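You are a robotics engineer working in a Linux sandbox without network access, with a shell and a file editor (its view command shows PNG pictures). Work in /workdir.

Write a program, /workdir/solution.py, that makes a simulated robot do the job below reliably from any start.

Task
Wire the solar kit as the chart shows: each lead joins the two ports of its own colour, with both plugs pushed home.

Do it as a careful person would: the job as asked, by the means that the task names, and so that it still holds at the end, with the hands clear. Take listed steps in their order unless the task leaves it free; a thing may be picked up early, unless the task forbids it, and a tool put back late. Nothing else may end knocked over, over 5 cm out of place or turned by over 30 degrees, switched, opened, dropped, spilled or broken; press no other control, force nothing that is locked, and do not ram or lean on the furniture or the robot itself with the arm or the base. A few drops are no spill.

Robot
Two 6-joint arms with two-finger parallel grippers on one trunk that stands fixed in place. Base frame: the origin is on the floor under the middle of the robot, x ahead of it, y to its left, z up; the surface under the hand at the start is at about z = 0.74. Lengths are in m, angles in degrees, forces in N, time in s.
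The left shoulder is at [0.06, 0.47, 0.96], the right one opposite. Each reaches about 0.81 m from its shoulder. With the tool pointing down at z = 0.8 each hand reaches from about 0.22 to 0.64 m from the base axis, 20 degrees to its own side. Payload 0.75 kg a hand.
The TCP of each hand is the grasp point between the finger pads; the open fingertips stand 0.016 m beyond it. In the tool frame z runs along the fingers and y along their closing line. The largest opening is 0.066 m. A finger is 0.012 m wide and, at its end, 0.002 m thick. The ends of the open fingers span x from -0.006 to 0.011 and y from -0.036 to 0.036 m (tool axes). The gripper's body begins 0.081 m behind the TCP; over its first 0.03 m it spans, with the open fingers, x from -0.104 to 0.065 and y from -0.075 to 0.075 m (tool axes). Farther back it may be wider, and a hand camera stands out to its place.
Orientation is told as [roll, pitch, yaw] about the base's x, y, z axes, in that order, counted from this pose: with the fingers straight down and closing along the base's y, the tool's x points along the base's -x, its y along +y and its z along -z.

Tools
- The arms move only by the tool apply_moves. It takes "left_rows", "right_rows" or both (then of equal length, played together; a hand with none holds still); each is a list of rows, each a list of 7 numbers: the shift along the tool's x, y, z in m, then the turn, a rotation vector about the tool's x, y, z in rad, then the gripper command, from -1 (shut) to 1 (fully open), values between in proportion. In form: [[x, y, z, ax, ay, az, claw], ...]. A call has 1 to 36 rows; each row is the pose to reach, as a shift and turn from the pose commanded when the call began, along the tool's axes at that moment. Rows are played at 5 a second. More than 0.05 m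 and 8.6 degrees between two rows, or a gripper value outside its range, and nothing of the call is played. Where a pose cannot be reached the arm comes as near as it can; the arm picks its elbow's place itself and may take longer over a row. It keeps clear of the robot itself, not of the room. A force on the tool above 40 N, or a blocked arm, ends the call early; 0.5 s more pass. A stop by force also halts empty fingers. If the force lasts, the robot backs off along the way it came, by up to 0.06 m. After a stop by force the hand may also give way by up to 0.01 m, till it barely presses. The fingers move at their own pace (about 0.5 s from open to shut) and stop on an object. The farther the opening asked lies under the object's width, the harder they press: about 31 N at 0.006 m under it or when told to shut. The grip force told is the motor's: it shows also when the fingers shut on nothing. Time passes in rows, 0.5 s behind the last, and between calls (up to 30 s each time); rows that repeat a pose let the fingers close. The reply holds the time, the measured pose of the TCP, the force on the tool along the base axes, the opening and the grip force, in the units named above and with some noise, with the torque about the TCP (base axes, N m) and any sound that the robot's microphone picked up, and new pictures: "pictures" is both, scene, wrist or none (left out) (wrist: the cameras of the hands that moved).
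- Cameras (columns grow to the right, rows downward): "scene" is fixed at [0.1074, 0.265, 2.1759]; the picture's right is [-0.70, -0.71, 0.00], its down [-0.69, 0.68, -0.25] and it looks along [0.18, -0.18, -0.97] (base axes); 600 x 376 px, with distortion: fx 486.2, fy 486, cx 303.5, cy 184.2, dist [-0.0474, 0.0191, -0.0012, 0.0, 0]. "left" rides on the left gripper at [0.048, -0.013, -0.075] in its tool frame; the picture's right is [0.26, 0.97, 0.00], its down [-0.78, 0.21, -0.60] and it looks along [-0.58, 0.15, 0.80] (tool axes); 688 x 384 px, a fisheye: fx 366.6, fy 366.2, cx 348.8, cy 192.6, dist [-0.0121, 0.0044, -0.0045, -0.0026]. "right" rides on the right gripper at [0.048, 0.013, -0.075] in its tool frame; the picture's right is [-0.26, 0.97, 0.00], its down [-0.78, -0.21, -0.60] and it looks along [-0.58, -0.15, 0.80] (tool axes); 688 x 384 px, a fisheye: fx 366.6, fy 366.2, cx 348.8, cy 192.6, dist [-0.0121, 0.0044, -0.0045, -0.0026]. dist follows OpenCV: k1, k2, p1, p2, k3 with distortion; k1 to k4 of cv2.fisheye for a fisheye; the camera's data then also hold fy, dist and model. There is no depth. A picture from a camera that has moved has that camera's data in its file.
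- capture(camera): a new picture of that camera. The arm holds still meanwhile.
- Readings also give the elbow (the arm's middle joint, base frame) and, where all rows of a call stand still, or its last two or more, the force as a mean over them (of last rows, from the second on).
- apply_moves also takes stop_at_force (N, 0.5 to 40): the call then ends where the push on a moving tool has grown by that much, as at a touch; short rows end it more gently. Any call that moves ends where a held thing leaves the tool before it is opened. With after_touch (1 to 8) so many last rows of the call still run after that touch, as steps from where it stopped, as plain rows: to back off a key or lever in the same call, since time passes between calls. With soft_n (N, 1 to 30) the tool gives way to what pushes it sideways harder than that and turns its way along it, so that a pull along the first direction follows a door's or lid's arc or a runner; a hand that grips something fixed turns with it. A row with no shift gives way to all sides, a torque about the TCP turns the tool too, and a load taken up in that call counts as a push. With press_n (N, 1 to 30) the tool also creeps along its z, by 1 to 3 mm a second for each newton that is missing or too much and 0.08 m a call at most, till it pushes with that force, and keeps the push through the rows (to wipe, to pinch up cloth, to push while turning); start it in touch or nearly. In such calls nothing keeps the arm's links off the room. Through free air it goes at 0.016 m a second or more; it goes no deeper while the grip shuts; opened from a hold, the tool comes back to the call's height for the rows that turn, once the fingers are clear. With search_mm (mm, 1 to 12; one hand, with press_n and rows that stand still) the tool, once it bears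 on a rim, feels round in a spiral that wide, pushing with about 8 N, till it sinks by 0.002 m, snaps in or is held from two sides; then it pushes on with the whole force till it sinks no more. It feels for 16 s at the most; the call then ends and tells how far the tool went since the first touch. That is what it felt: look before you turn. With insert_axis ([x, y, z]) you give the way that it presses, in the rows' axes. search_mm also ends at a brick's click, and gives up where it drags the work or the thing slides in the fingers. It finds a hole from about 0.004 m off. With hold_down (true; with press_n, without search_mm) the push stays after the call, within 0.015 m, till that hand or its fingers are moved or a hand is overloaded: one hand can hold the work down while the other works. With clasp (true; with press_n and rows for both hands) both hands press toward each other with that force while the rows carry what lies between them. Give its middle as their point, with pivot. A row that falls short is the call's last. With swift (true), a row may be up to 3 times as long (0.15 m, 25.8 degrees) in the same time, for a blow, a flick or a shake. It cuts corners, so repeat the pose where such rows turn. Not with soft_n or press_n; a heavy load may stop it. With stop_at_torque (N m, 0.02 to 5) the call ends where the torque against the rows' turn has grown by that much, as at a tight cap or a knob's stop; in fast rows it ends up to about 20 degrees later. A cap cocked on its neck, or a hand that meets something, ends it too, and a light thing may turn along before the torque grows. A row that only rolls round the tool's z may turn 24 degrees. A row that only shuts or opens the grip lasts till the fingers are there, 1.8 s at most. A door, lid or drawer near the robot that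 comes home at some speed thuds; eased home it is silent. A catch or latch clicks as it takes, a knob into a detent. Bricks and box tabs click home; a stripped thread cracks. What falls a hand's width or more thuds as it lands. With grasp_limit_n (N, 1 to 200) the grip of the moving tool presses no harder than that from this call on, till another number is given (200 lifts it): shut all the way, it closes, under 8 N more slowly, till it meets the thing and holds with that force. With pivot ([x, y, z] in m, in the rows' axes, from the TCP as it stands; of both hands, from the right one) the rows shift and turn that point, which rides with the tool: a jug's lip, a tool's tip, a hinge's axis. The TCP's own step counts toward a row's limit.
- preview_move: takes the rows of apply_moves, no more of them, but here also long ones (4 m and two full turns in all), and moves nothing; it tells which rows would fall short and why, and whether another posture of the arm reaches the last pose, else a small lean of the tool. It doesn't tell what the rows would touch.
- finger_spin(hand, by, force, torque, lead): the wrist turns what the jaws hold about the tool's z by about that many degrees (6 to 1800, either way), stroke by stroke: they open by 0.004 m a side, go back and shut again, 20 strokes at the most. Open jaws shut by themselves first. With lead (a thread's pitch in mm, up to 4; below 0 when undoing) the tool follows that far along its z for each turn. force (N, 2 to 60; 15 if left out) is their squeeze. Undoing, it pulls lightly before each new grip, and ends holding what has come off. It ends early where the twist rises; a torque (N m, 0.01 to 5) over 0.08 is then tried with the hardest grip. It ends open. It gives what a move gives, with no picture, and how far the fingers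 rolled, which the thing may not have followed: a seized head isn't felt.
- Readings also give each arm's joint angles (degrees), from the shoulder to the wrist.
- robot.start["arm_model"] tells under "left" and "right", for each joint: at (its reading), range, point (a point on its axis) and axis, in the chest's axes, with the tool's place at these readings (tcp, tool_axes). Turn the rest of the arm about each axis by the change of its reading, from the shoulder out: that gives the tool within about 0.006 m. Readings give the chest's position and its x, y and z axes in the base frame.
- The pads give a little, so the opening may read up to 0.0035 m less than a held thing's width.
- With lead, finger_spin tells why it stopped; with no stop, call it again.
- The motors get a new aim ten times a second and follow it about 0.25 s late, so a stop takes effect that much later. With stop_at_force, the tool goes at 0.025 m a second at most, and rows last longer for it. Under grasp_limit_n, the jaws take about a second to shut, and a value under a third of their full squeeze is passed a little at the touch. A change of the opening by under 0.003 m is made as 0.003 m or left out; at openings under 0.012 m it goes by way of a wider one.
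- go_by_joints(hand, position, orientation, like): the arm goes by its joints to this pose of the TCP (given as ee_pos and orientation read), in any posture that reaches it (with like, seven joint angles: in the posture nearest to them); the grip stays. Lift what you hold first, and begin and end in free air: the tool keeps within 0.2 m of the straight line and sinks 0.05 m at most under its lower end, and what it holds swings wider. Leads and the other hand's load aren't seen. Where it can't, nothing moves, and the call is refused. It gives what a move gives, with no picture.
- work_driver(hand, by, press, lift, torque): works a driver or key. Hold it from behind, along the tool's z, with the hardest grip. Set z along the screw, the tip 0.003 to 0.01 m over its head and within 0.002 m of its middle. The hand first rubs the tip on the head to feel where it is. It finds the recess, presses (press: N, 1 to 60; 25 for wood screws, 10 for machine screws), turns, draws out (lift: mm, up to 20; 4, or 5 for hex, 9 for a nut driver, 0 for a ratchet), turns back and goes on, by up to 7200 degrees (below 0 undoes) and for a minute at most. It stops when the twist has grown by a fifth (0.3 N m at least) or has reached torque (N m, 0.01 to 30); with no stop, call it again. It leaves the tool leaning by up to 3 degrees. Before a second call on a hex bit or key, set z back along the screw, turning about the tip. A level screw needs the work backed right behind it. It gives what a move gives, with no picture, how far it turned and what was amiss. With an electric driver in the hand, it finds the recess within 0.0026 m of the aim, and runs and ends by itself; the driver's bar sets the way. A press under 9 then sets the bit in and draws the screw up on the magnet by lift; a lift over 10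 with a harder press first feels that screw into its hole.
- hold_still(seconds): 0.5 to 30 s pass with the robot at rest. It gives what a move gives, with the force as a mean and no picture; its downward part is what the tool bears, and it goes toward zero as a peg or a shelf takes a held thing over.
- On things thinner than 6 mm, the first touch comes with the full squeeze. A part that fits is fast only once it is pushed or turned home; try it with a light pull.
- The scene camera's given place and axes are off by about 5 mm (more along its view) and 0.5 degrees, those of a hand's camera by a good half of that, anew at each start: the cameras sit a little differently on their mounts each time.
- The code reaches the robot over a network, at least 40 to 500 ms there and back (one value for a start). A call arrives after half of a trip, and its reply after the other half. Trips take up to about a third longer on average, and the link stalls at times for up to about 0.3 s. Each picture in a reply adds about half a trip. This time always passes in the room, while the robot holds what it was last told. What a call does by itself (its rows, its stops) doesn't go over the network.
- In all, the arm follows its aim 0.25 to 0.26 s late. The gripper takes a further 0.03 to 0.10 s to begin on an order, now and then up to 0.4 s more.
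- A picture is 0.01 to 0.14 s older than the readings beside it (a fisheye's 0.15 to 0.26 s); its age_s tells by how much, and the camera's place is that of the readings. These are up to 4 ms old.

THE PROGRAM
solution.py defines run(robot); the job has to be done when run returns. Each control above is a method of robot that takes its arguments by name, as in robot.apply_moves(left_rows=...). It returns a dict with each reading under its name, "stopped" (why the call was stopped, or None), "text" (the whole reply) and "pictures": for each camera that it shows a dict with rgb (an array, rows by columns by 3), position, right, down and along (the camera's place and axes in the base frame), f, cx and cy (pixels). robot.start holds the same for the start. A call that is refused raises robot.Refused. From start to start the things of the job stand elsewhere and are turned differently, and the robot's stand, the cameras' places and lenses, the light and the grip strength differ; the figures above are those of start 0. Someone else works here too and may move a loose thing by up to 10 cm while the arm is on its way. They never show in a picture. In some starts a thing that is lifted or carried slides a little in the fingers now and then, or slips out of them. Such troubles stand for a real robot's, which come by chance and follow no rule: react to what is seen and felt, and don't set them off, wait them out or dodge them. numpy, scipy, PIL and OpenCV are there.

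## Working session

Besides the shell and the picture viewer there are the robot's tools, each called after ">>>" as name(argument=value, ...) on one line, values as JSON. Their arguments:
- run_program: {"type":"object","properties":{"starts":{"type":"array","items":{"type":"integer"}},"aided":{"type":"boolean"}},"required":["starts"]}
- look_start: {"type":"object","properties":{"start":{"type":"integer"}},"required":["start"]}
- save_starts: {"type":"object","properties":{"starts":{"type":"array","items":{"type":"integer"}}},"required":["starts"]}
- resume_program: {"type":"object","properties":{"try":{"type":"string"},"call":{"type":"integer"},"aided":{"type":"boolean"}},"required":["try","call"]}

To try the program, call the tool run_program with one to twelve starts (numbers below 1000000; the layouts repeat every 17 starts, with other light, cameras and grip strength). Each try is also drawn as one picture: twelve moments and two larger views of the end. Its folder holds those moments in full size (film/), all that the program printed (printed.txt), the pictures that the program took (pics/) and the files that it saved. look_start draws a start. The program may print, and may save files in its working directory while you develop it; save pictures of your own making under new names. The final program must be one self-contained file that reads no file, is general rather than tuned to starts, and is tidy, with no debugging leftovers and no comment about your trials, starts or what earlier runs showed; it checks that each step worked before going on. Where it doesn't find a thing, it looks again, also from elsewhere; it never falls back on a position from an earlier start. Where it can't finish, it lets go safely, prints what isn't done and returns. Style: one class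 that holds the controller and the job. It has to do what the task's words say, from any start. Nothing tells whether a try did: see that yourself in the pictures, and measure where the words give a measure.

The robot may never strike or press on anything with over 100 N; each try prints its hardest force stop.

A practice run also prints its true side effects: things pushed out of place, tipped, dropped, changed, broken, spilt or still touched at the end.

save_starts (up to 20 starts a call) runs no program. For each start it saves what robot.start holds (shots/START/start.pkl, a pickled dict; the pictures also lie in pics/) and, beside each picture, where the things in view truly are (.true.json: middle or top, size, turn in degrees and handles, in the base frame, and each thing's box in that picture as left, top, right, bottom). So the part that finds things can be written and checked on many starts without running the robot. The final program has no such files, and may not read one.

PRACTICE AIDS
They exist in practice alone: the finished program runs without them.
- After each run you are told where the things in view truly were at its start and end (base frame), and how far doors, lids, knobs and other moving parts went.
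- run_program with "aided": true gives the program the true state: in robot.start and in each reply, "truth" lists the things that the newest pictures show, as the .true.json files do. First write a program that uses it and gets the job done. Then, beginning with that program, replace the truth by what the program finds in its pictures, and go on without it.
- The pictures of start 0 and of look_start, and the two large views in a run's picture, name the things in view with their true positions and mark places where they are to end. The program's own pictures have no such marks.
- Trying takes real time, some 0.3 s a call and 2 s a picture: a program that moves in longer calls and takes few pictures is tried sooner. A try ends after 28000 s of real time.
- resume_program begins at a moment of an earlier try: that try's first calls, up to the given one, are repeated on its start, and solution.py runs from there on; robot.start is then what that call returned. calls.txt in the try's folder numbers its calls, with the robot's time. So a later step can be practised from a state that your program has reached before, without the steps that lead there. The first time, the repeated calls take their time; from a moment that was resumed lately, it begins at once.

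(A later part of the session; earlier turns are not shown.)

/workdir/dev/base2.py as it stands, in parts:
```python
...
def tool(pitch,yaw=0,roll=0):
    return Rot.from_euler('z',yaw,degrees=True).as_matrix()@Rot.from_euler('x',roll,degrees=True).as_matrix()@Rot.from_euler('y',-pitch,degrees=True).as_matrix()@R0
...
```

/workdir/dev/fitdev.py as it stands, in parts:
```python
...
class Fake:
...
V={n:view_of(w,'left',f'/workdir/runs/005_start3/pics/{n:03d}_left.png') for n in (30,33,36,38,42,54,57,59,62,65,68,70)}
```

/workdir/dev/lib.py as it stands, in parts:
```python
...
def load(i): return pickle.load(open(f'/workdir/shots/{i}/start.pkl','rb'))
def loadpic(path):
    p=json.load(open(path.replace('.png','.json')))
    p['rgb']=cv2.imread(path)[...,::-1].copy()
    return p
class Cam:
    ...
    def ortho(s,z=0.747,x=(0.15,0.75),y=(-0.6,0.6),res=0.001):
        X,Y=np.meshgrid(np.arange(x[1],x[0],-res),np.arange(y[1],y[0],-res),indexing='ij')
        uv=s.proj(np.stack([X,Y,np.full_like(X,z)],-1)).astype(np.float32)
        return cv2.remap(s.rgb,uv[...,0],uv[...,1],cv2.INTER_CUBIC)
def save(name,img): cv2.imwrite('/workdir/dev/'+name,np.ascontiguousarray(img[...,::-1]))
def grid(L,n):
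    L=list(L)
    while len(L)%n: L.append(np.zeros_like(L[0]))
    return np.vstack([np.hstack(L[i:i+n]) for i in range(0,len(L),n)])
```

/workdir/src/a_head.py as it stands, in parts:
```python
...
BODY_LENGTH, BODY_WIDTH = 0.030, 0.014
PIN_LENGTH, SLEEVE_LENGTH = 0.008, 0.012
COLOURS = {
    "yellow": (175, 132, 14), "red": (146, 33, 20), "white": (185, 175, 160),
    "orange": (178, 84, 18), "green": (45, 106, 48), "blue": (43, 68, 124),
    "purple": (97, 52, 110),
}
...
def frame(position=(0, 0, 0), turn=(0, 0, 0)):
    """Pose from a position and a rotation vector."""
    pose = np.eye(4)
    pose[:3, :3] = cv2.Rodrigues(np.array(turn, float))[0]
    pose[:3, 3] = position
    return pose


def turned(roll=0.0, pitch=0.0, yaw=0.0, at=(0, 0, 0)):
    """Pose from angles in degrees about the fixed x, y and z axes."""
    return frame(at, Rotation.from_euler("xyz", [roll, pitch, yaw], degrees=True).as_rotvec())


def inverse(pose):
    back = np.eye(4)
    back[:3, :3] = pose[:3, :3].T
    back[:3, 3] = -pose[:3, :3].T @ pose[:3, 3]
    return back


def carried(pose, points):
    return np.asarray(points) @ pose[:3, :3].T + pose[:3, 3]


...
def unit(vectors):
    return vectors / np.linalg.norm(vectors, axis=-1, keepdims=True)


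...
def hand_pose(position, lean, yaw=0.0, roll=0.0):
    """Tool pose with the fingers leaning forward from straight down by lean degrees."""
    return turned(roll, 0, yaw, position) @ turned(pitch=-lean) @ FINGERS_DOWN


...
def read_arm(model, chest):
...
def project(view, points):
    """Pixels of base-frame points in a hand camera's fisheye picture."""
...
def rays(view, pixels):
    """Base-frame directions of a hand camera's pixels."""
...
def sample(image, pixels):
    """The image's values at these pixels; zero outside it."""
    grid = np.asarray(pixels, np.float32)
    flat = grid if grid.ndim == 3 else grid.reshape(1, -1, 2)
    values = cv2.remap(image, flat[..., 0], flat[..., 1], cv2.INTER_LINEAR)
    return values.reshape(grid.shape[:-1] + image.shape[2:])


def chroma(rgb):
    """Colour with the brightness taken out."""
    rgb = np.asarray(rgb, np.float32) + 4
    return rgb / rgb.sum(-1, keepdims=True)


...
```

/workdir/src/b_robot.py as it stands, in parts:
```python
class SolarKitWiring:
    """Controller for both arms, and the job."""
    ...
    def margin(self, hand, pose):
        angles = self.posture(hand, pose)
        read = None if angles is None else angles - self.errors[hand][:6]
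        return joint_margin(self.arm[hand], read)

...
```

View /workdir/dev/o.png

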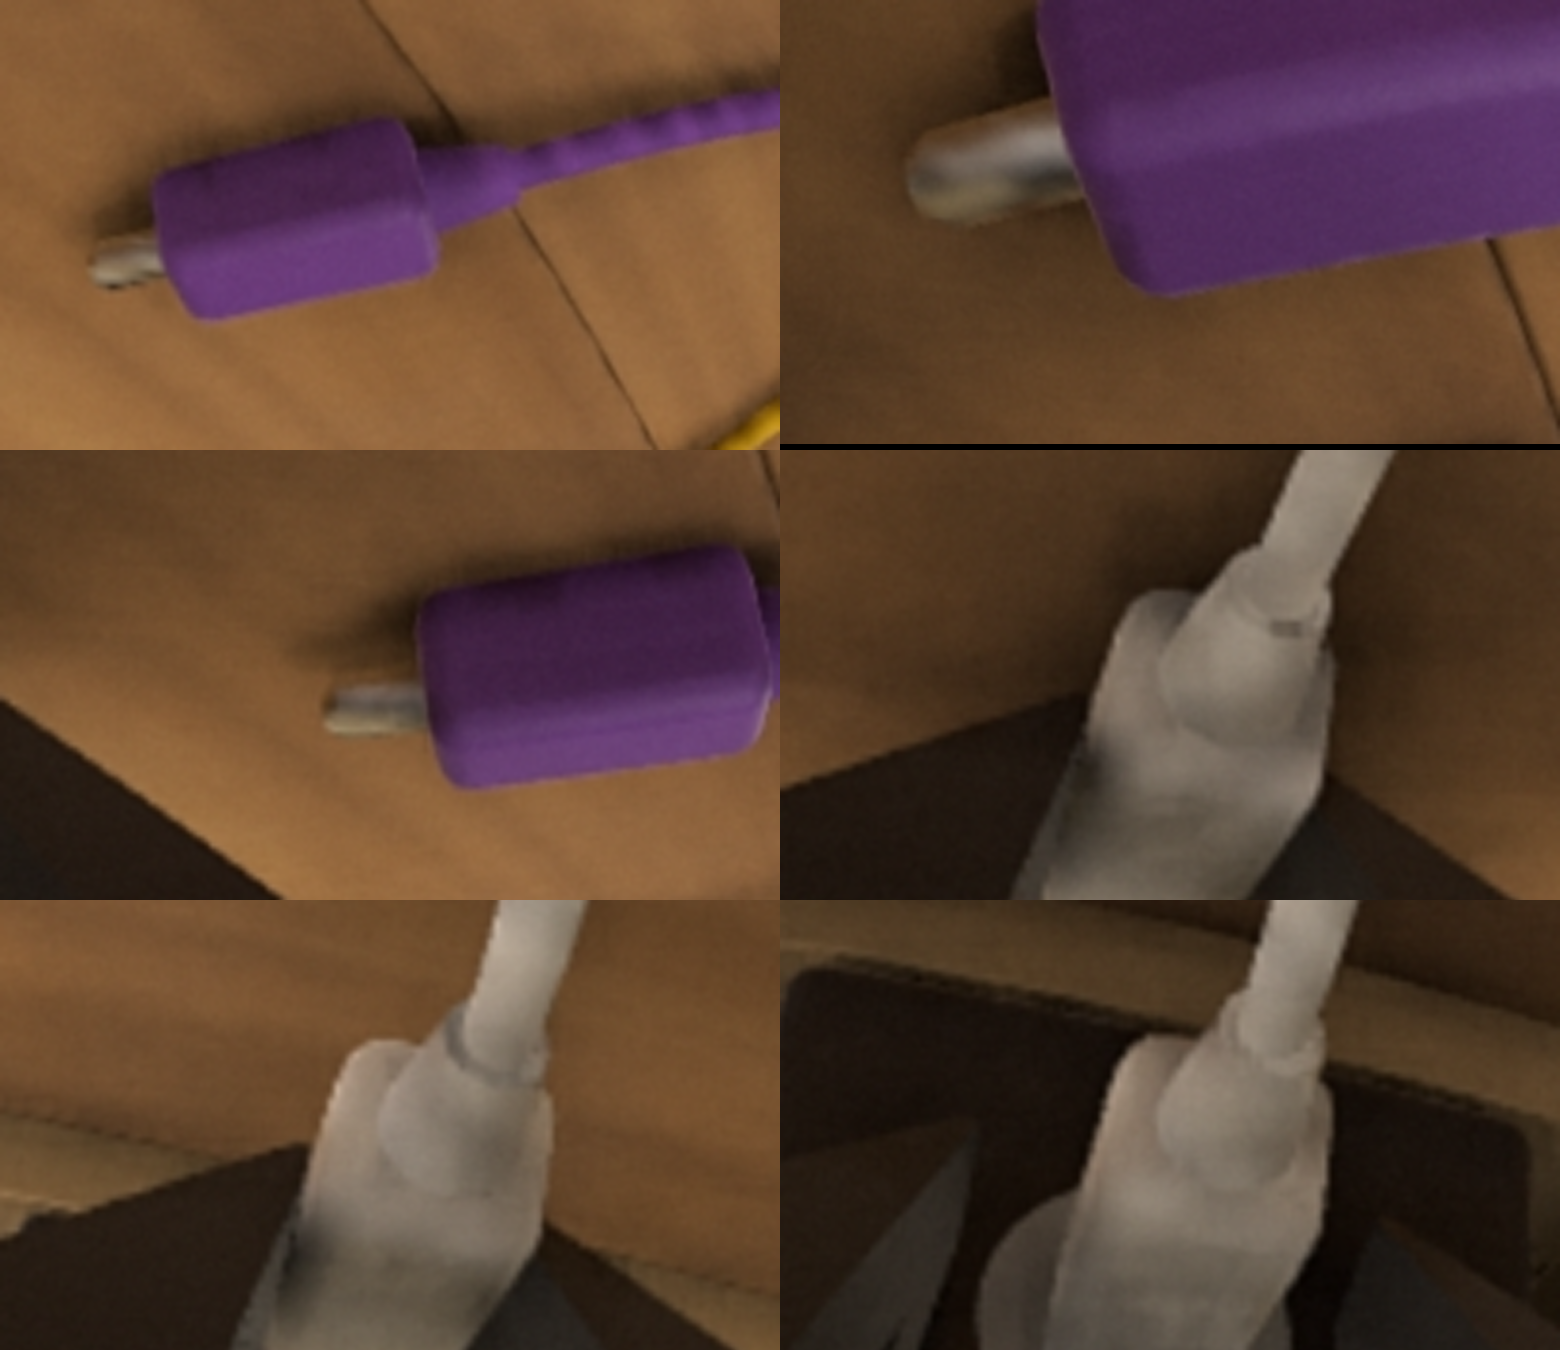

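```bash
cd /workdir/dev && cat > plugfit.py <<'E'
ROUNDING=0.0025; SLEEVE_RADII=(0.0046,0.0032); CORD_RADIUS=0.0021; PIN_RADIUS=0.0024
def plug_distance(points):
    """How far points in a plug's frame lie outside its body, pin, sleeve and cord."""
    beyond = np.abs(points) - np.array([BODY_LENGTH, BODY_WIDTH, BODY_WIDTH]) / 2 + ROUNDING
    body = np.linalg.norm(np.maximum(beyond, 0), axis=-1) - ROUNDING
    behind = -points[..., 0] - BODY_LENGTH / 2
    radius = np.interp(behind, [-0.001, 0, SLEEVE_LENGTH, 2 * SLEEVE_LENGTH],
                       [PIN_RADIUS, *SLEEVE_RADII, SLEEVE_RADII[1]])
    stem = np.linalg.norm(points[..., 1:], axis=-1) - radius
    return np.minimum(body, np.maximum(stem, points[..., 0] - BODY_LENGTH / 2 - PIN_LENGTH))


def plug_outline(eye):
    """Points on a plug's outline, and their normals, for an eye; all in the plug's frame."""
    half = np.array([BODY_LENGTH, BODY_WIDTH, BODY_WIDTH]) / 2 - ROUNDING
    lines = [(np.insert(signs, axis, share) * half, np.eye(3)[axis], ROUNDING)
             for axis, count in enumerate((10, 6, 6)) for signs in product((-1.0, 1.0), repeat=2)
             for share in np.linspace(-1, 1, count)]
    lines += [((-BODY_LENGTH / 2 - share * SLEEVE_LENGTH, 0, 0), np.eye(3)[0],
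               np.interp(share, (0, 1), SLEEVE_RADII)) for share in np.linspace(0.2, 0.9, 4)]
    centres, along, radii = map(np.array, zip(*lines * 2))
    normals = unit(np.cross(centres - eye, along)) * np.repeat([1, -1], len(lines))[:, None]
    points = centres + radii[:, None] * normals
    past = (points + 0.0007 * normals)[:, None] + (
        unit(points - eye)[:, None] * np.linspace(-0.05, 0.05, 51)[:, None])
    free = plug_distance(past).min(1) > 0.0005
    return points[free], normals[free]


def likeness(rgb, colour):
    """High where pixels look like a lead of this colour."""
    apart = np.linalg.norm(chroma(rgb) - chroma(COLOURS[colour]), axis=-1)
    light = np.log(np.sum(rgb, -1) + 30)
    return (0.07 if colour == "white" else 0.02) * light - np.minimum(apart, 0.22)


def fit_plug(view, colour, guess, spread, reach=0.004):
    """Fit a plug's outline to a picture; spread is the guess's doubt in the plug's own axes."""
    image = likeness(cv2.GaussianBlur(view.rgb, (0, 0), 0.7), colour)
    change = np.zeros(6)
    for wide in reach * np.array([1, 0.7, 0.5, 0.35, 0.25, 0.25]):
        pose = guess @ frame(change[:3], change[3:])
        eye = carried(inverse(pose), view.pose[:3, 3])
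        points, normals = plug_outline(eye)
        pixel = np.linalg.norm(eye) / view.focal[0]
        steps = np.arange(-1, 1.001, 0.5 * pixel / (wide + 3 * pixel)) * (wide + 3 * pixel)
        probes = carried(pose, points[:, None] + steps[:, None] * normals[:, None])
        pixels = project(view, probes)
        profiles = sample(image, pixels)
        fall = -ndimage.gaussian_filter1d(profiles, 2.0, axis=1, order=1, mode="nearest") * 5
        best = (fall * np.exp(-0.5 * (steps / (1.2 * wide)) ** 2)).argmax(1).clip(1, len(steps) - 2)
        before, peak, after = (fall[np.arange(len(best)), best + k] for k in (-1, 0, 1))
        offset = steps[best] + np.clip((before - after) / np.minimum(before + after - 2 * peak, -1e-9), -1, 1) * pixel / 4
        inside = ((pixels > 1) & (pixels < np.flip(image.shape) - 2)).all((1, 2))
        weight = np.clip(peak / 0.03, 0, 1) * inside
        slopes = np.c_[normals, np.cross(points, normals)]
        step = np.zeros(6)
        noise = max(0.7 * pixel, 0.00015)
        for _ in range(8):
            error = offset - slopes @ step
            trust = weight / (1 + (error / max(wide / 3, noise)) ** 2) / (2*noise) ** 2
            step = np.linalg.solve((slopes.T * trust) @ slopes + np.diag(spread ** -2.0),
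                                   (slopes.T * trust) @ offset - change / spread ** 2)
        change += step
    agree = weight * (np.abs(offset - slopes @ step) < max(1.5 * pixel, 0.0005))
    return Record(pose=guess @ frame(change[:3], change[3:]), score=agree.mean(), colour=colour,
                  dbg=(project(view,carried(pose,points+offset[:,None]*normals)),agree,offset - slopes @ step,normals,points))

def draw(view,fit,size=400,span=None):
    eye=carried(inverse(fit.pose),view.pose[:3,3]); pts,_=plug_outline(eye); uv=project(view,carried(fit.pose,pts))
    c=project(view,fit.pose[:3,3]); span=span or 0.03/np.linalg.norm(eye)*view.focal[0]; k=size/2/span
    M=np.array([[k,0,size/2-k*c[0]],[0,k,size/2-k*c[1]]]); im=cv2.warpAffine(view.rgb,M,(size,size),flags=cv2.INTER_CUBIC).clip(0,255).astype(np.uint8)
    T=lambda p:tuple(np.round((M@np.r_[p,1])*4).astype(int))
    for p in uv: cv2.circle(im,T(p),4,(0,255,255),-1,cv2.LINE_AA,2)
    if hasattr(fit,'dbg'):
        for p,a in zip(*fit.dbg[:2]):
            if a<0.3: cv2.circle(im,T(p),6,(255,0,0),-1,cv2.LINE_AA,2)
    for x in (BODY_LENGTH/2+PIN_LENGTH,-BODY_LENGTH/2-SLEEVE_LENGTH): cv2.circle(im,T(project(view,carried(fit.pose,(x,0,0)))),10,(255,0,255),1,cv2.LINE_AA,2)
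    cv2.putText(im,'%.2f'%fit.score,(4,16),0,0.55,(255,255,255),1,cv2.LINE_AA)
    return im
E
cat > t.py <<'E'
exec(open('fitdev.py').read()); exec(open('plugfit.py').read())
np.set_printoptions(suppress=True,precision=2,linewidth=200)
def on_table(v,uv,z=0.747):
    r=rays(v,uv); return v.pose[:3,3]+r*(z-v.pose[2,3])/r[2]
L=[]
sp=np.r_[0.005,0.005,0.002,np.radians([2,2,15])]
def go(n,col,guess,sp):
    f=fit_plug(V[n],col,guess,sp); L.append(draw(V[n],f)); h=inverse(f.pose)@V[n].tool
    e=Rotation.from_matrix(f.pose[:3,:3]).as_euler('xyz',degrees=True)
    off,nrm,pts=f.dbg[2:]; ok=f.dbg[1]>0.3; sl=pts[:,0]<-BODY_LENGTH/2-0.001
    print(n,col,f.pose[:3,3]*1000,e,'score %.2f'%f.score,'hold',h[:3,3]*1000,'ends %.2f sides %.2f sleeve %.2f'%tuple(1000*np.median(off[m]) for m in (abs(nrm[:,0])>0.6,(abs(nrm[:,0])<0.1)&~sl,sl)))
    return f
for n,a,b,col in [(30,(512,99),(610,78),'purple'),(33,(1265-688,179),(1376-688,165),'purple'),(36,(580,563-384),(688,550-384),'purple')]:
    A,B=on_table(V[n],a),on_table(V[n],b); d=A-B; go(n,col,turned(yaw=np.degrees(np.arctan2(d[1],d[0])),at=(A+B)/2-0.002*unit(d)),sp)
P=turned(yaw=19,at=(0.464,0.044,0.747))
for n in (30,33): f=go(n,'white',P,sp)
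go(30,'white',turned(yaw=18,at=(0.482,-0.013,0.747)),sp)
hold=hand_pose((-0.002,0,0.013),35)
for n in (36,38,42,54,57): go(n,'white',V[n].tool@inverse(hold),np.r_[0.003,0.0015,0.003,np.radians([1.5,8,1.5])])
go(59,'white',turned(yaw=-0.7,at=(0.523,0.18,0.7838)),np.r_[0.005,0.002,0.002,np.radians([3,2,2])])
save('o.png',grid(L,4))
E
python t.py
```

```text
30 purple [407.16 114.83 746.75] [ -0.69  -0.27 -15.87] score 0.95 hold [ 46.95 -66.99  55.27] ends 0.17 sides -0.20 sleeve -0.20
33 purple [407.35 116.51 746.9 ] [ -0.61  -0.08 -15.64] score 0.68 hold [ 70.7  -56.03  12.77] ends 0.26 sides -0.03 sleeve -1.83
36 purple [407.04 116.25 746.94] [ -0.59  -0.29 -15.66] score 0.69 hold [ 71.46 -55.67  12.4 ] ends 0.10 sides -0.03 sleeve -1.84
30 white [461.45  40.81 749.37] [-0.51  0.31 17.7 ] score 1.00 hold [-27.27   5.48  53.57] ends -0.12 sides 0.16 sleeve -0.09
33 white [462.58  41.34 748.72] [-1.55  0.16 17.91] score 1.00 hold [-1.45  2.55 11.72] ends nan sides -0.02 sleeve -0.11
30 white [480.61 -16.08 748.36] [ 0.2  -0.61 17.84] score 0.84 hold [-27.2   66.24  54.73] ends 0.27 sides 0.06 sleeve -2.04
36 white [460.41  44.9  749.17] [-0.    0.45 18.18] score 0.89 hold [-0.17 -1.45 11.11] ends nan sides 0.05 sleeve -0.06
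38 white [466.6  181.75 785.44] [ 0.21  0.07 -1.64] score 0.84 hold [-0.6  -1.42 11.27] ends nan sides 0.12 sleeve -0.14
42 white [506.46 180.99 784.62] [ 0.54  0.08 -1.43] score 0.78 hold [-0.37 -1.42 11.19] ends nan sides 0.08 sleeve -0.05
54 white [522.14 179.54 784.01] [ 1.46  1.06 -0.73] score 0.82 hold [ 0.43 -1.29 10.83] ends nan sides 0.13 sleeve -0.13
57 white [521.93 179.78 784.21] [1.06 1.49 0.03] score 0.88 hold [ 0.44 -1.53 10.81] ends nan sides 0.02 sleeve -0.23
59 white [522.08 179.58 783.88] [-0.78  0.61 -0.67] score 0.92 hold [-30.53   1.76  39.61] ends nan sides -0.03 sleeve -0.21
numpy/_core/fromnumeric.py:3860: RuntimeWarning: Mean of empty slice.
  return _methods._mean(a, axis=axis, dtype=dtype,
numpy/_core/_methods.py:144: RuntimeWarning: invalid value encountered in scalar divide
  ret = ret.dtype.type(ret / rcount)
```

View /workdir/dev/o.png

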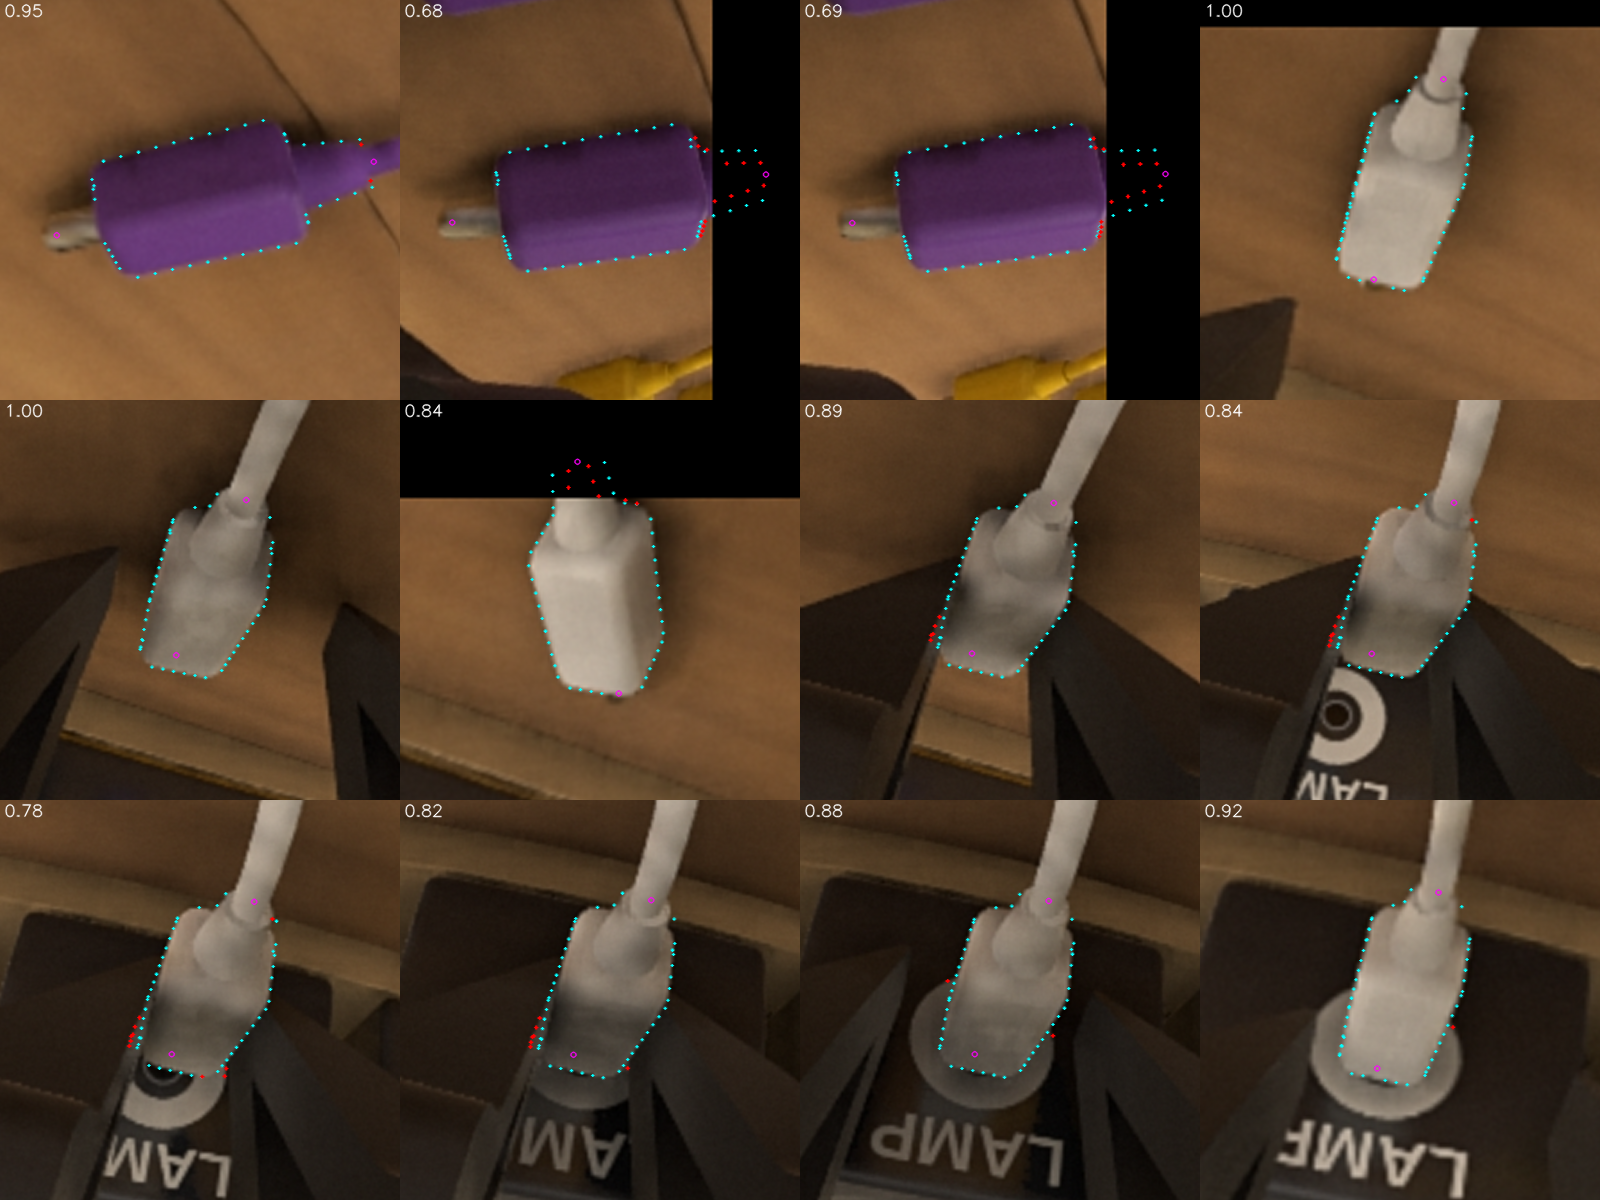

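```bash
cd /workdir/dev && cat > t.py <<'E'
exec(open('fitdev.py').read())
np.set_printoptions(suppress=True,precision=1,linewidth=220)
w=SolarKitWiring(Fake(3)); print(np.degrees(w.arm['left'].range).T)
for i in range(0,17,2):
    a=read_arm(load(i)['arm_model']['left'],np.array(load(i)['chest position'])); print(i,a.points[1]*1000,end=' ')
print()
hold=lambda lean: hand_pose((-0.002,0,0.013),lean)
ys=[0.5,0.45,0.4,0.35,0.3,0.25,0.2,0.15,0.1,0.05,0,-0.05,-0.1,-0.15]
print('grasp            ',np.array(ys)*100)
for x in (0.32,0.38,0.44,0.49):
  for yaw in (-40,-20,0,20,40):
    for lean in (30,40):
        print(x,'yaw%4d'%yaw,lean,np.array([max(-99,w.margin('left',turned(yaw=yaw,at=(x,y,0.747))@hold(lean))) for y in ys]).round().astype(int))
ys=[0.42,0.385,0.34,0.28,0.2,0.1,0.05,0.02,0,-0.03,-0.06,-0.09,-0.12]
print('port',np.array(ys)*100)
for lean in (35,40,45):
  for roll in (-45,-30,-15,0,15,30):
    print(lean,'roll%4d'%roll,np.array([max(-99,w.margin('left',turned(roll=roll,at=(0.535,y,0.782))@hold(lean))) for y in ys]).round().astype(int))
E
python t.py
```

```text
[[-175. -104.    2. -175. -105. -175.]
 [ 175.   70.  178.  175.  126.  175.]]
0 [ 59.9 470.  960. ] 2 [ 60.  469.9 960.1] 4 [ 60.  469.8 960. ] 6 [ 59.9 470.  960.1] 8 [ 60.  469.9 959.9] 10 [ 60.  470.1 960.1] 12 [ 59.9 470.1 959.8] 14 [ 60. 470. 960.] 16 [ 59.9 470.  960.2] 
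grasp             [ 50.  45.  40.  35.  30.  25.  20.  15.  10.   5.   0.  -5. -10. -15.]
0.32 yaw -40 30 [17 11  6  4  1 -5  5  3  5  9 15 22 16  4]
0.32 yaw -40 40 [ 2 -5 -3 -4 -4 -5 -1  8 14 12 12 15 18  8]
0.32 yaw -20 30 [  5   0  -3  -2   7  12  12  14  18  23  27  20  11 -99]
0.32 yaw -20 40 [-2  0 -3 -4 -3  4 14 23 23 25 27 20 12 -2]
0.32 yaw   0 30 [ -3  -4   1  11  17  19  22  26  31  29  23  14   1 -99]
0.32 yaw   0 40 [ -2  -3  -2  -4   5  16  28  32  33  28  21  13   1 -99]
0.32 yaw  20 30 [ -1   4  13  21  24  28  33  36  31  25  17   5 -99 -99]
0.32 yaw  20 40 [ -1  -1  -3   7  17  26  34  33  28  22  14   2 -99 -99]
0.32 yaw  40 30 [ 10  16  23  28  33  38  37  32  26  19   9 -99 -99 -99]
0.32 yaw  40 40 [ -4   0   9  17  23  29  33  28  22  15   4 -99 -99 -99]
0.38 yaw -40 30 [ 21  18  15  12   8   4  -4  -2   3   9  16  20  11 -99]
0.38 yaw -40 40 [15  9  5  3  2  0 -5  5  8  6  8 13 14  3]
0.38 yaw -20 30 [ 15  13   4  -4   7   6   8  11  16  22  24  16   5 -99]
0.38 yaw -20 40 [  3  -1  -3  -5   0   8  19  18  19  21  24  17   8 -99]
0.38 yaw   0 30 [  1  -1  10  12  13  16  20  25  30  26  19  10 -99 -99]
0.38 yaw   0 40 [ -4  -4  -2   4  13  24  27  29  31  25  18  10  -7 -99]
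0.38 yaw  20 30 [ 11  14  16  19  23  27  32  33  28  21  12  -3 -99 -99]
0.38 yaw  20 40 [ -2   2   8  17  26  34  35  31  25  19  10  -5 -99 -99]
0.38 yaw  40 30 [ 17  21  24  28  33  38  34  29  22  14   2 -99 -99 -99]
0.38 yaw  40 40 [  8  14  20  26  32  35  30  25  19  11  -4 -99 -99 -99]
0.44 yaw -40 30 [ 21  17  13   9   5   1  -1   1   6  13  20  14   2 -99]
0.44 yaw -40 40 [ 28  24  20  17  14  11   6  -5   1   2   6  14   8 -99]
0.44 yaw -20 30 [ 11   8   5   2   0   1   6  11  16  23  19  10 -99 -99]
0.44 yaw -20 40 [ 14   8   3  -3   0  11  13  13  15  18  20  12   1 -99]
0.44 yaw   0 30 [  4   4   5   7  10  14  19  24  27  21  14   1 -99 -99]
0.44 yaw   0 40 [ -2  -3   4  12  20  21  23  26  27  21  14   4 -99 -99]
0.44 yaw  20 30 [  7  10  14  18  22  27  32  29  23  16   5 -99 -99 -99]
0.44 yaw  20 40 [  7  13  20  26  29  32  32  27  21  14   4 -99 -99 -99]
0.44 yaw  40 30 [ 16  20  25  29  34  34  29  24  17   7 -99 -99 -99 -99]
0.44 yaw  40 40 [ 23  27  32  36  35  31  26  21  14   4 -99 -99 -99 -99]
0.49 yaw -40 30 [ 23  18  14  11   7   5   5   7  12  18  16   7 -99 -99]
0.49 yaw -40 40 [ 29  25  22  18  14  10   6   0  -4   2   9  11   0 -99]
0.49 yaw -20 30 [ 10   6   2  -2  -3   2   7  12  19  20  13   2 -99 -99]
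0.49 yaw -20 40 [ 19  17  11   3  -1   8   8   9  12  17  15   7 -99 -99]
0.49 yaw   0 30 [ -2  -2   1   5   9  14  20  25  23  16   7 -99 -99 -99]
0.49 yaw   0 40 [  1  -1   9  15  16  18  21  25  23  17   9  -7 -99 -99]
0.49 yaw  20 30 [  5   9  14  18  23  28  29  24  18   9 -99 -99 -99 -99]
0.49 yaw  20 40 [ 17  19  21  24  27  31  28  23  17   9  -6 -99 -99 -99]
0.49 yaw  40 30 [ 18  22  26  31  33  29  24  18  11  -4 -99 -99 -99 -99]
0.49 yaw  40 40 [ 24  28  32  34  30  27  22  16   8  -9 -99 -99 -99 -99]
port [ 42.   38.5  34.   28.   20.   10.    5.    2.    0.   -3.   -6.   -9.  -12. ]
35 roll -45 [35 35 33 29 23 13  7  3  0 -3 -1  5 -1]
35 roll -30 [ 23  20  17  12   4  -3   3   7  10  14   8   1 -99]
35 roll -15 [  7   4   0  -4   4  16  21  17  14   8  -4 -99 -99]
35 roll   0 [  0   3   7  13  22  22  15   9   4 -99 -99 -99 -99]
35 roll  15 [ 16  19  24  30  28  15   4 -99 -99 -99 -99 -99 -99]
35 roll  30 [ 32  35  33  29  21   5 -99 -99 -99 -99 -99 -99 -99]
40 roll -45 [35 35 35 31 23  4 -1  7  5  3  3  6 -1]
40 roll -30 [ 24  22  19  15   3   0   5   8  10  14   9   1 -99]
40 roll -15 [ 10   7   5  -3   6  15  21  17  14   8  -1 -99 -99]
40 roll   0 [  4   6   8  13  21  23  16  10   6 -99 -99 -99 -99]
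40 roll  15 [ 17  19  23  28  28  16   7  -4 -99 -99 -99 -99 -99]
40 roll  30 [ 31  34  34  30  22   7 -99 -99 -99 -99 -99 -99 -99]
45 roll -45 [34 35 35 25 10  1 15 13 12  2  8  5 -2]
45 roll -30 [ 28  26  24  10   3  -5  11  12  13  13   8   1 -99]
45 roll -15 [ 16  10  -3  -3  12  17  21  17  14   8   0 -99 -99]
45 roll   0 [  9  12  14  16  22  23  16  11   7  -4 -99 -99 -99]
45 roll  15 [ 20  22  25  29  28  17   9   0 -99 -99 -99 -99 -99]
45 roll  30 [ 33  35  34  30  23   9  -5 -99 -99 -99 -99 -99 -99]
```

```bash
cd /workdir/dev && cat > t2.py <<'E'
from lib import *
L=[]
for i in range(17):
    s=load(i); acc=None
    o=[]
    for hand in ('left','right'):
        c=Cam(s['pictures'][hand]); o.append(c.ortho(0.747,(0.16,0.62),(-0.56,0.56),0.002).astype(float))
    sc=Cam(s['pictures']['scene']).ortho(0.747,(0.16,0.62),(-0.56,0.56),0.002)
    good=lambda a:(a.max(2)>70)
    out=sc.copy(); W=out.shape[1]; col=np.arange(W)[None]
    for a,m in ((o[0],col>=W//2),(o[1],col<W//2),(o[0],col<W//2),(o[1],col>=W//2)):
        g=cv2.erode(good(a).astype(np.uint8),np.ones((3,3)))>0; g&=m; out[g]=a[g]
    cv2.putText(out,str(i),(4,18),0,0.6,(0,255,255),2); L.append(out)
save('o2.png',grid(L,3))
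E
python t2.py
```

```text
(no output)
```

View /workdir/dev/o2.png

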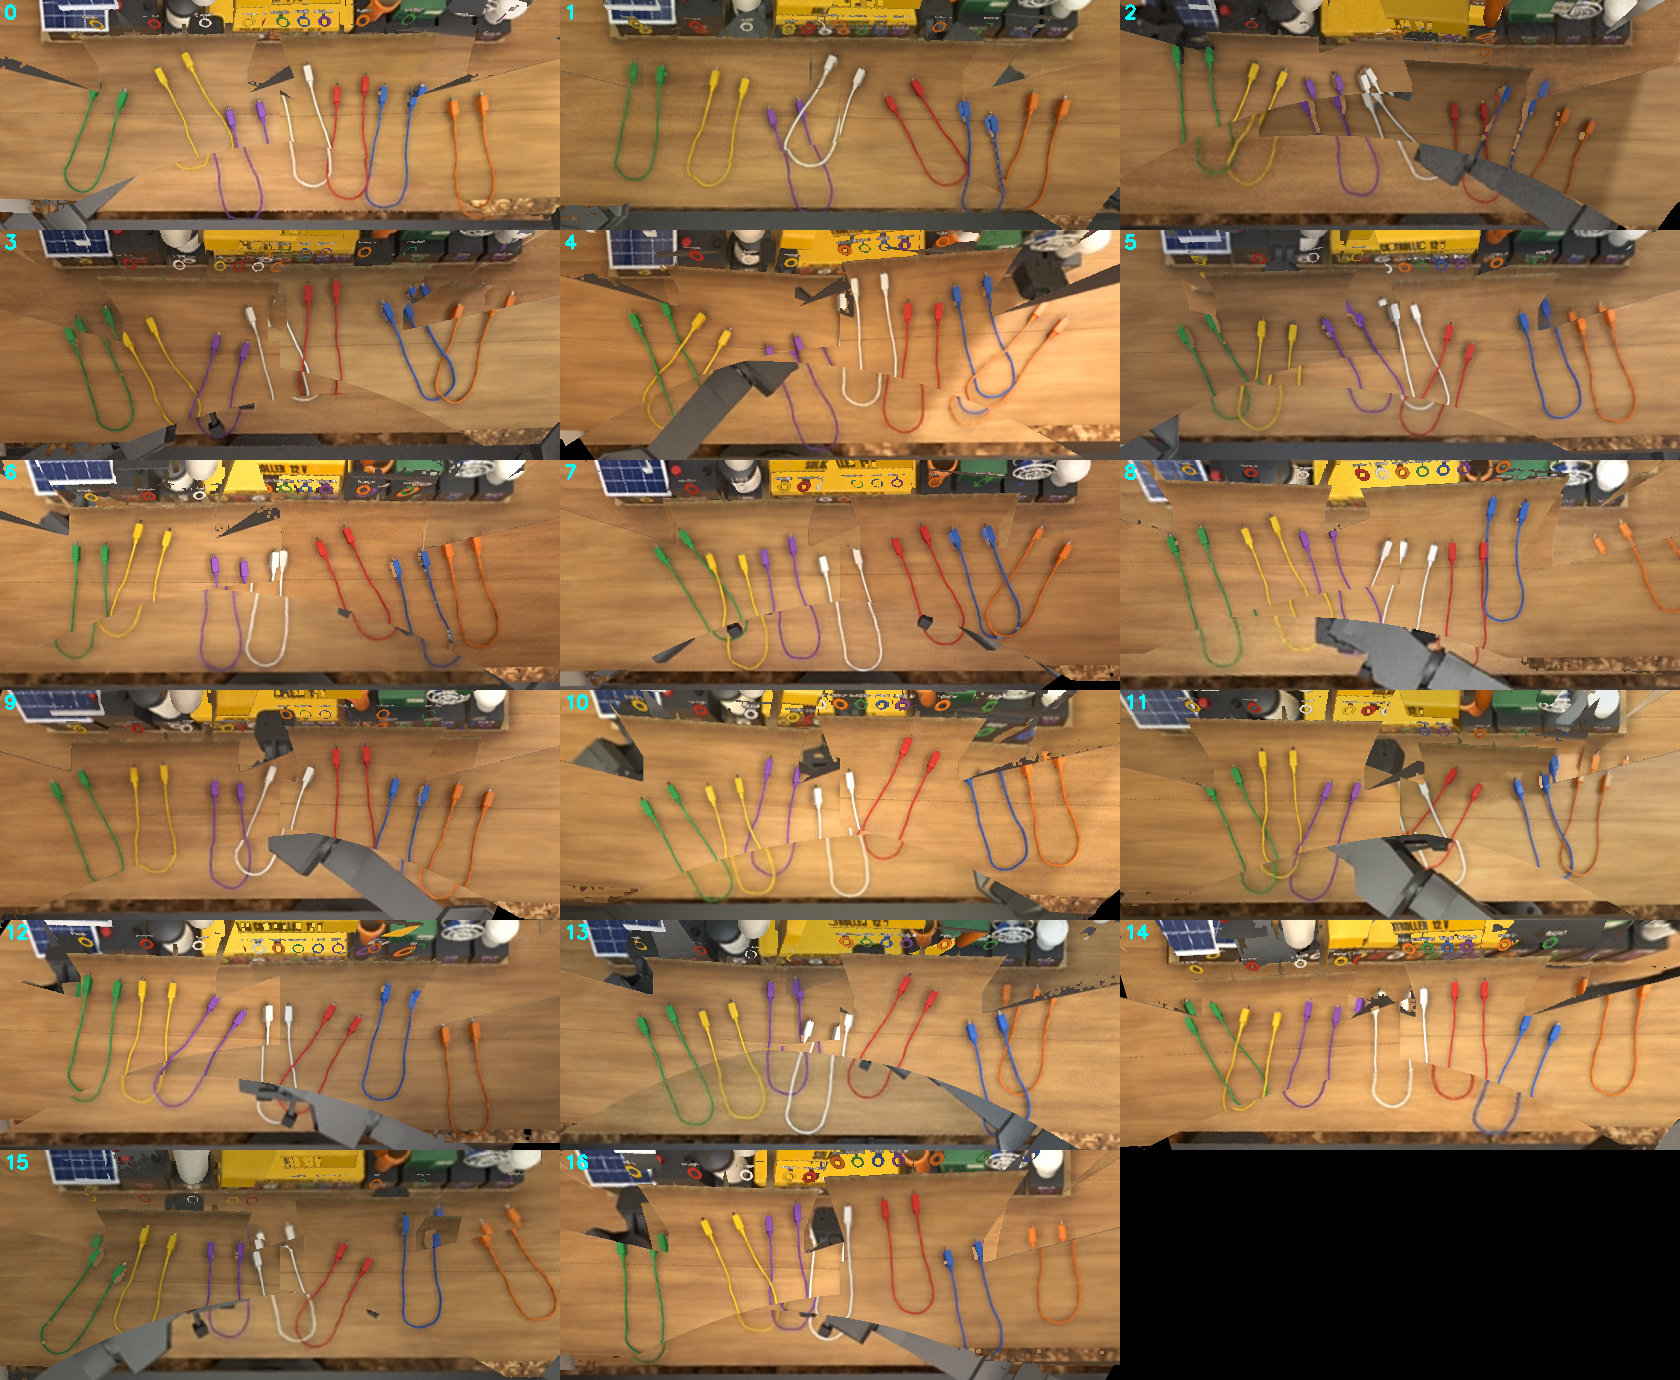

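```bash
cd /workdir && grep -ho '"name": "[^"]*"' shots/*/pics/*.true.json runs/*/pics/*.true.json 2>/dev/null | sort | uniq -c; ls runs/005_start3; python - <<'E'
import pickle
for r in ('003','004'):
    L=pickle.load(open(f'/workdir/runs/{r}_start3/log.pkl','rb'))
    for tag,rep,cmd in L:
        t=rep.get('text','')
        if 'out of reach' in t or 'fell short' in t or 'took' in t:
            print(r,tag,[l[:600] for l in t.split('\n') if 'reach' in l or 'short' in l or 'took' in l], rep['left_joint angles'],rep['right_joint angles'])
print(L[-1][1].keys())
E
```

```text
    111 "name": "blue lead"
      6 "name": "blue plug"
    111 "name": "green lead"
    222 "name": "green plug"
    111 "name": "orange lead"
    222 "name": "orange plug"
    111 "name": "red lead"
    222 "name": "red plug"
    111 "name": "white lead"
    216 "name": "white plug"
    111 "name": "yellow lead"
    222 "name": "yellow plug"
calls.txt
film
film.png
pics
printed.txt
solution.py
003 b ["left hand out of reach, approached as far as the arm can: row 1 (row 1: the arm can't take that pose from this posture; short by 0.004 m and 2.0 degrees)"] [10.9, 4.5, 0.0, 139.0, 76.2, 2.2, -68.4] [51.9, 27.3, 0.0, 100.2, -46.8, 47.3, 92.8]
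003 b ['right hand out of reach, approached as far as the arm can: row 5 (row 5: joint 6 at its end (1 is at the shoulder); short by 0.005 m and 4.0 degrees)'] [36.3, -10.5, 0.0, 148.4, 58.9, 9.9, -59.7] [51.9, 24.4, 0.0, 138.4, -115.8, 41.6, 175.3]
003 h0 ["left hand out of reach, approached as far as the arm can: row 1 (row 1: the arm can't take that pose from this posture; short by 0.015 m and 0.0 degrees)"] [33.7, 1.2, 0.0, 136.1, 107.5, 2.6, -92.9] [56.3, 38.9, 0.0, 90.3, -61.4, 55.5, 120.4]
003 h ["left hand out of reach, approached as far as the arm can: row 1 (row 1: the arm can't take that pose from this posture; short by 0.016 m and 0.0 degrees)"] [33.7, 1.1, 0.0, 136.2, 108.0, 2.6, -94.1] [56.0, 39.9, 0.0, 90.3, -62.4, 54.7, 121.9]
dict_keys(['stopped', 'text', 't', 'left_ee_pos', 'left_orientation', 'left_force', 'left_moment', 'left_opening', 'left_gripper_force', 'left_joint angles', 'left_elbow', 'right_ee_pos', 'right_orientation', 'right_force', 'right_moment', 'right_opening', 'right_gripper_force', 'right_joint angles', 'right_elbow', "left joints allow a turn about the tool's z of", "right joints allow a turn about the tool's z of", 'chest position', 'chest axes', 'stops so far', 'stopped in row 6 (right hand)', 'pictures'])
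```

```bash
cd /workdir/dev && python -c "
from lib import *
L=[loadpic(f'/workdir/runs/005_start3/pics/{n}.png')['rgb'][::-1,::-1] for n in ('006_left','026_right','010_left','022_right','014_left','018_right')]
save('o.png',grid(L,2))
"
```

```text
(no output)
```

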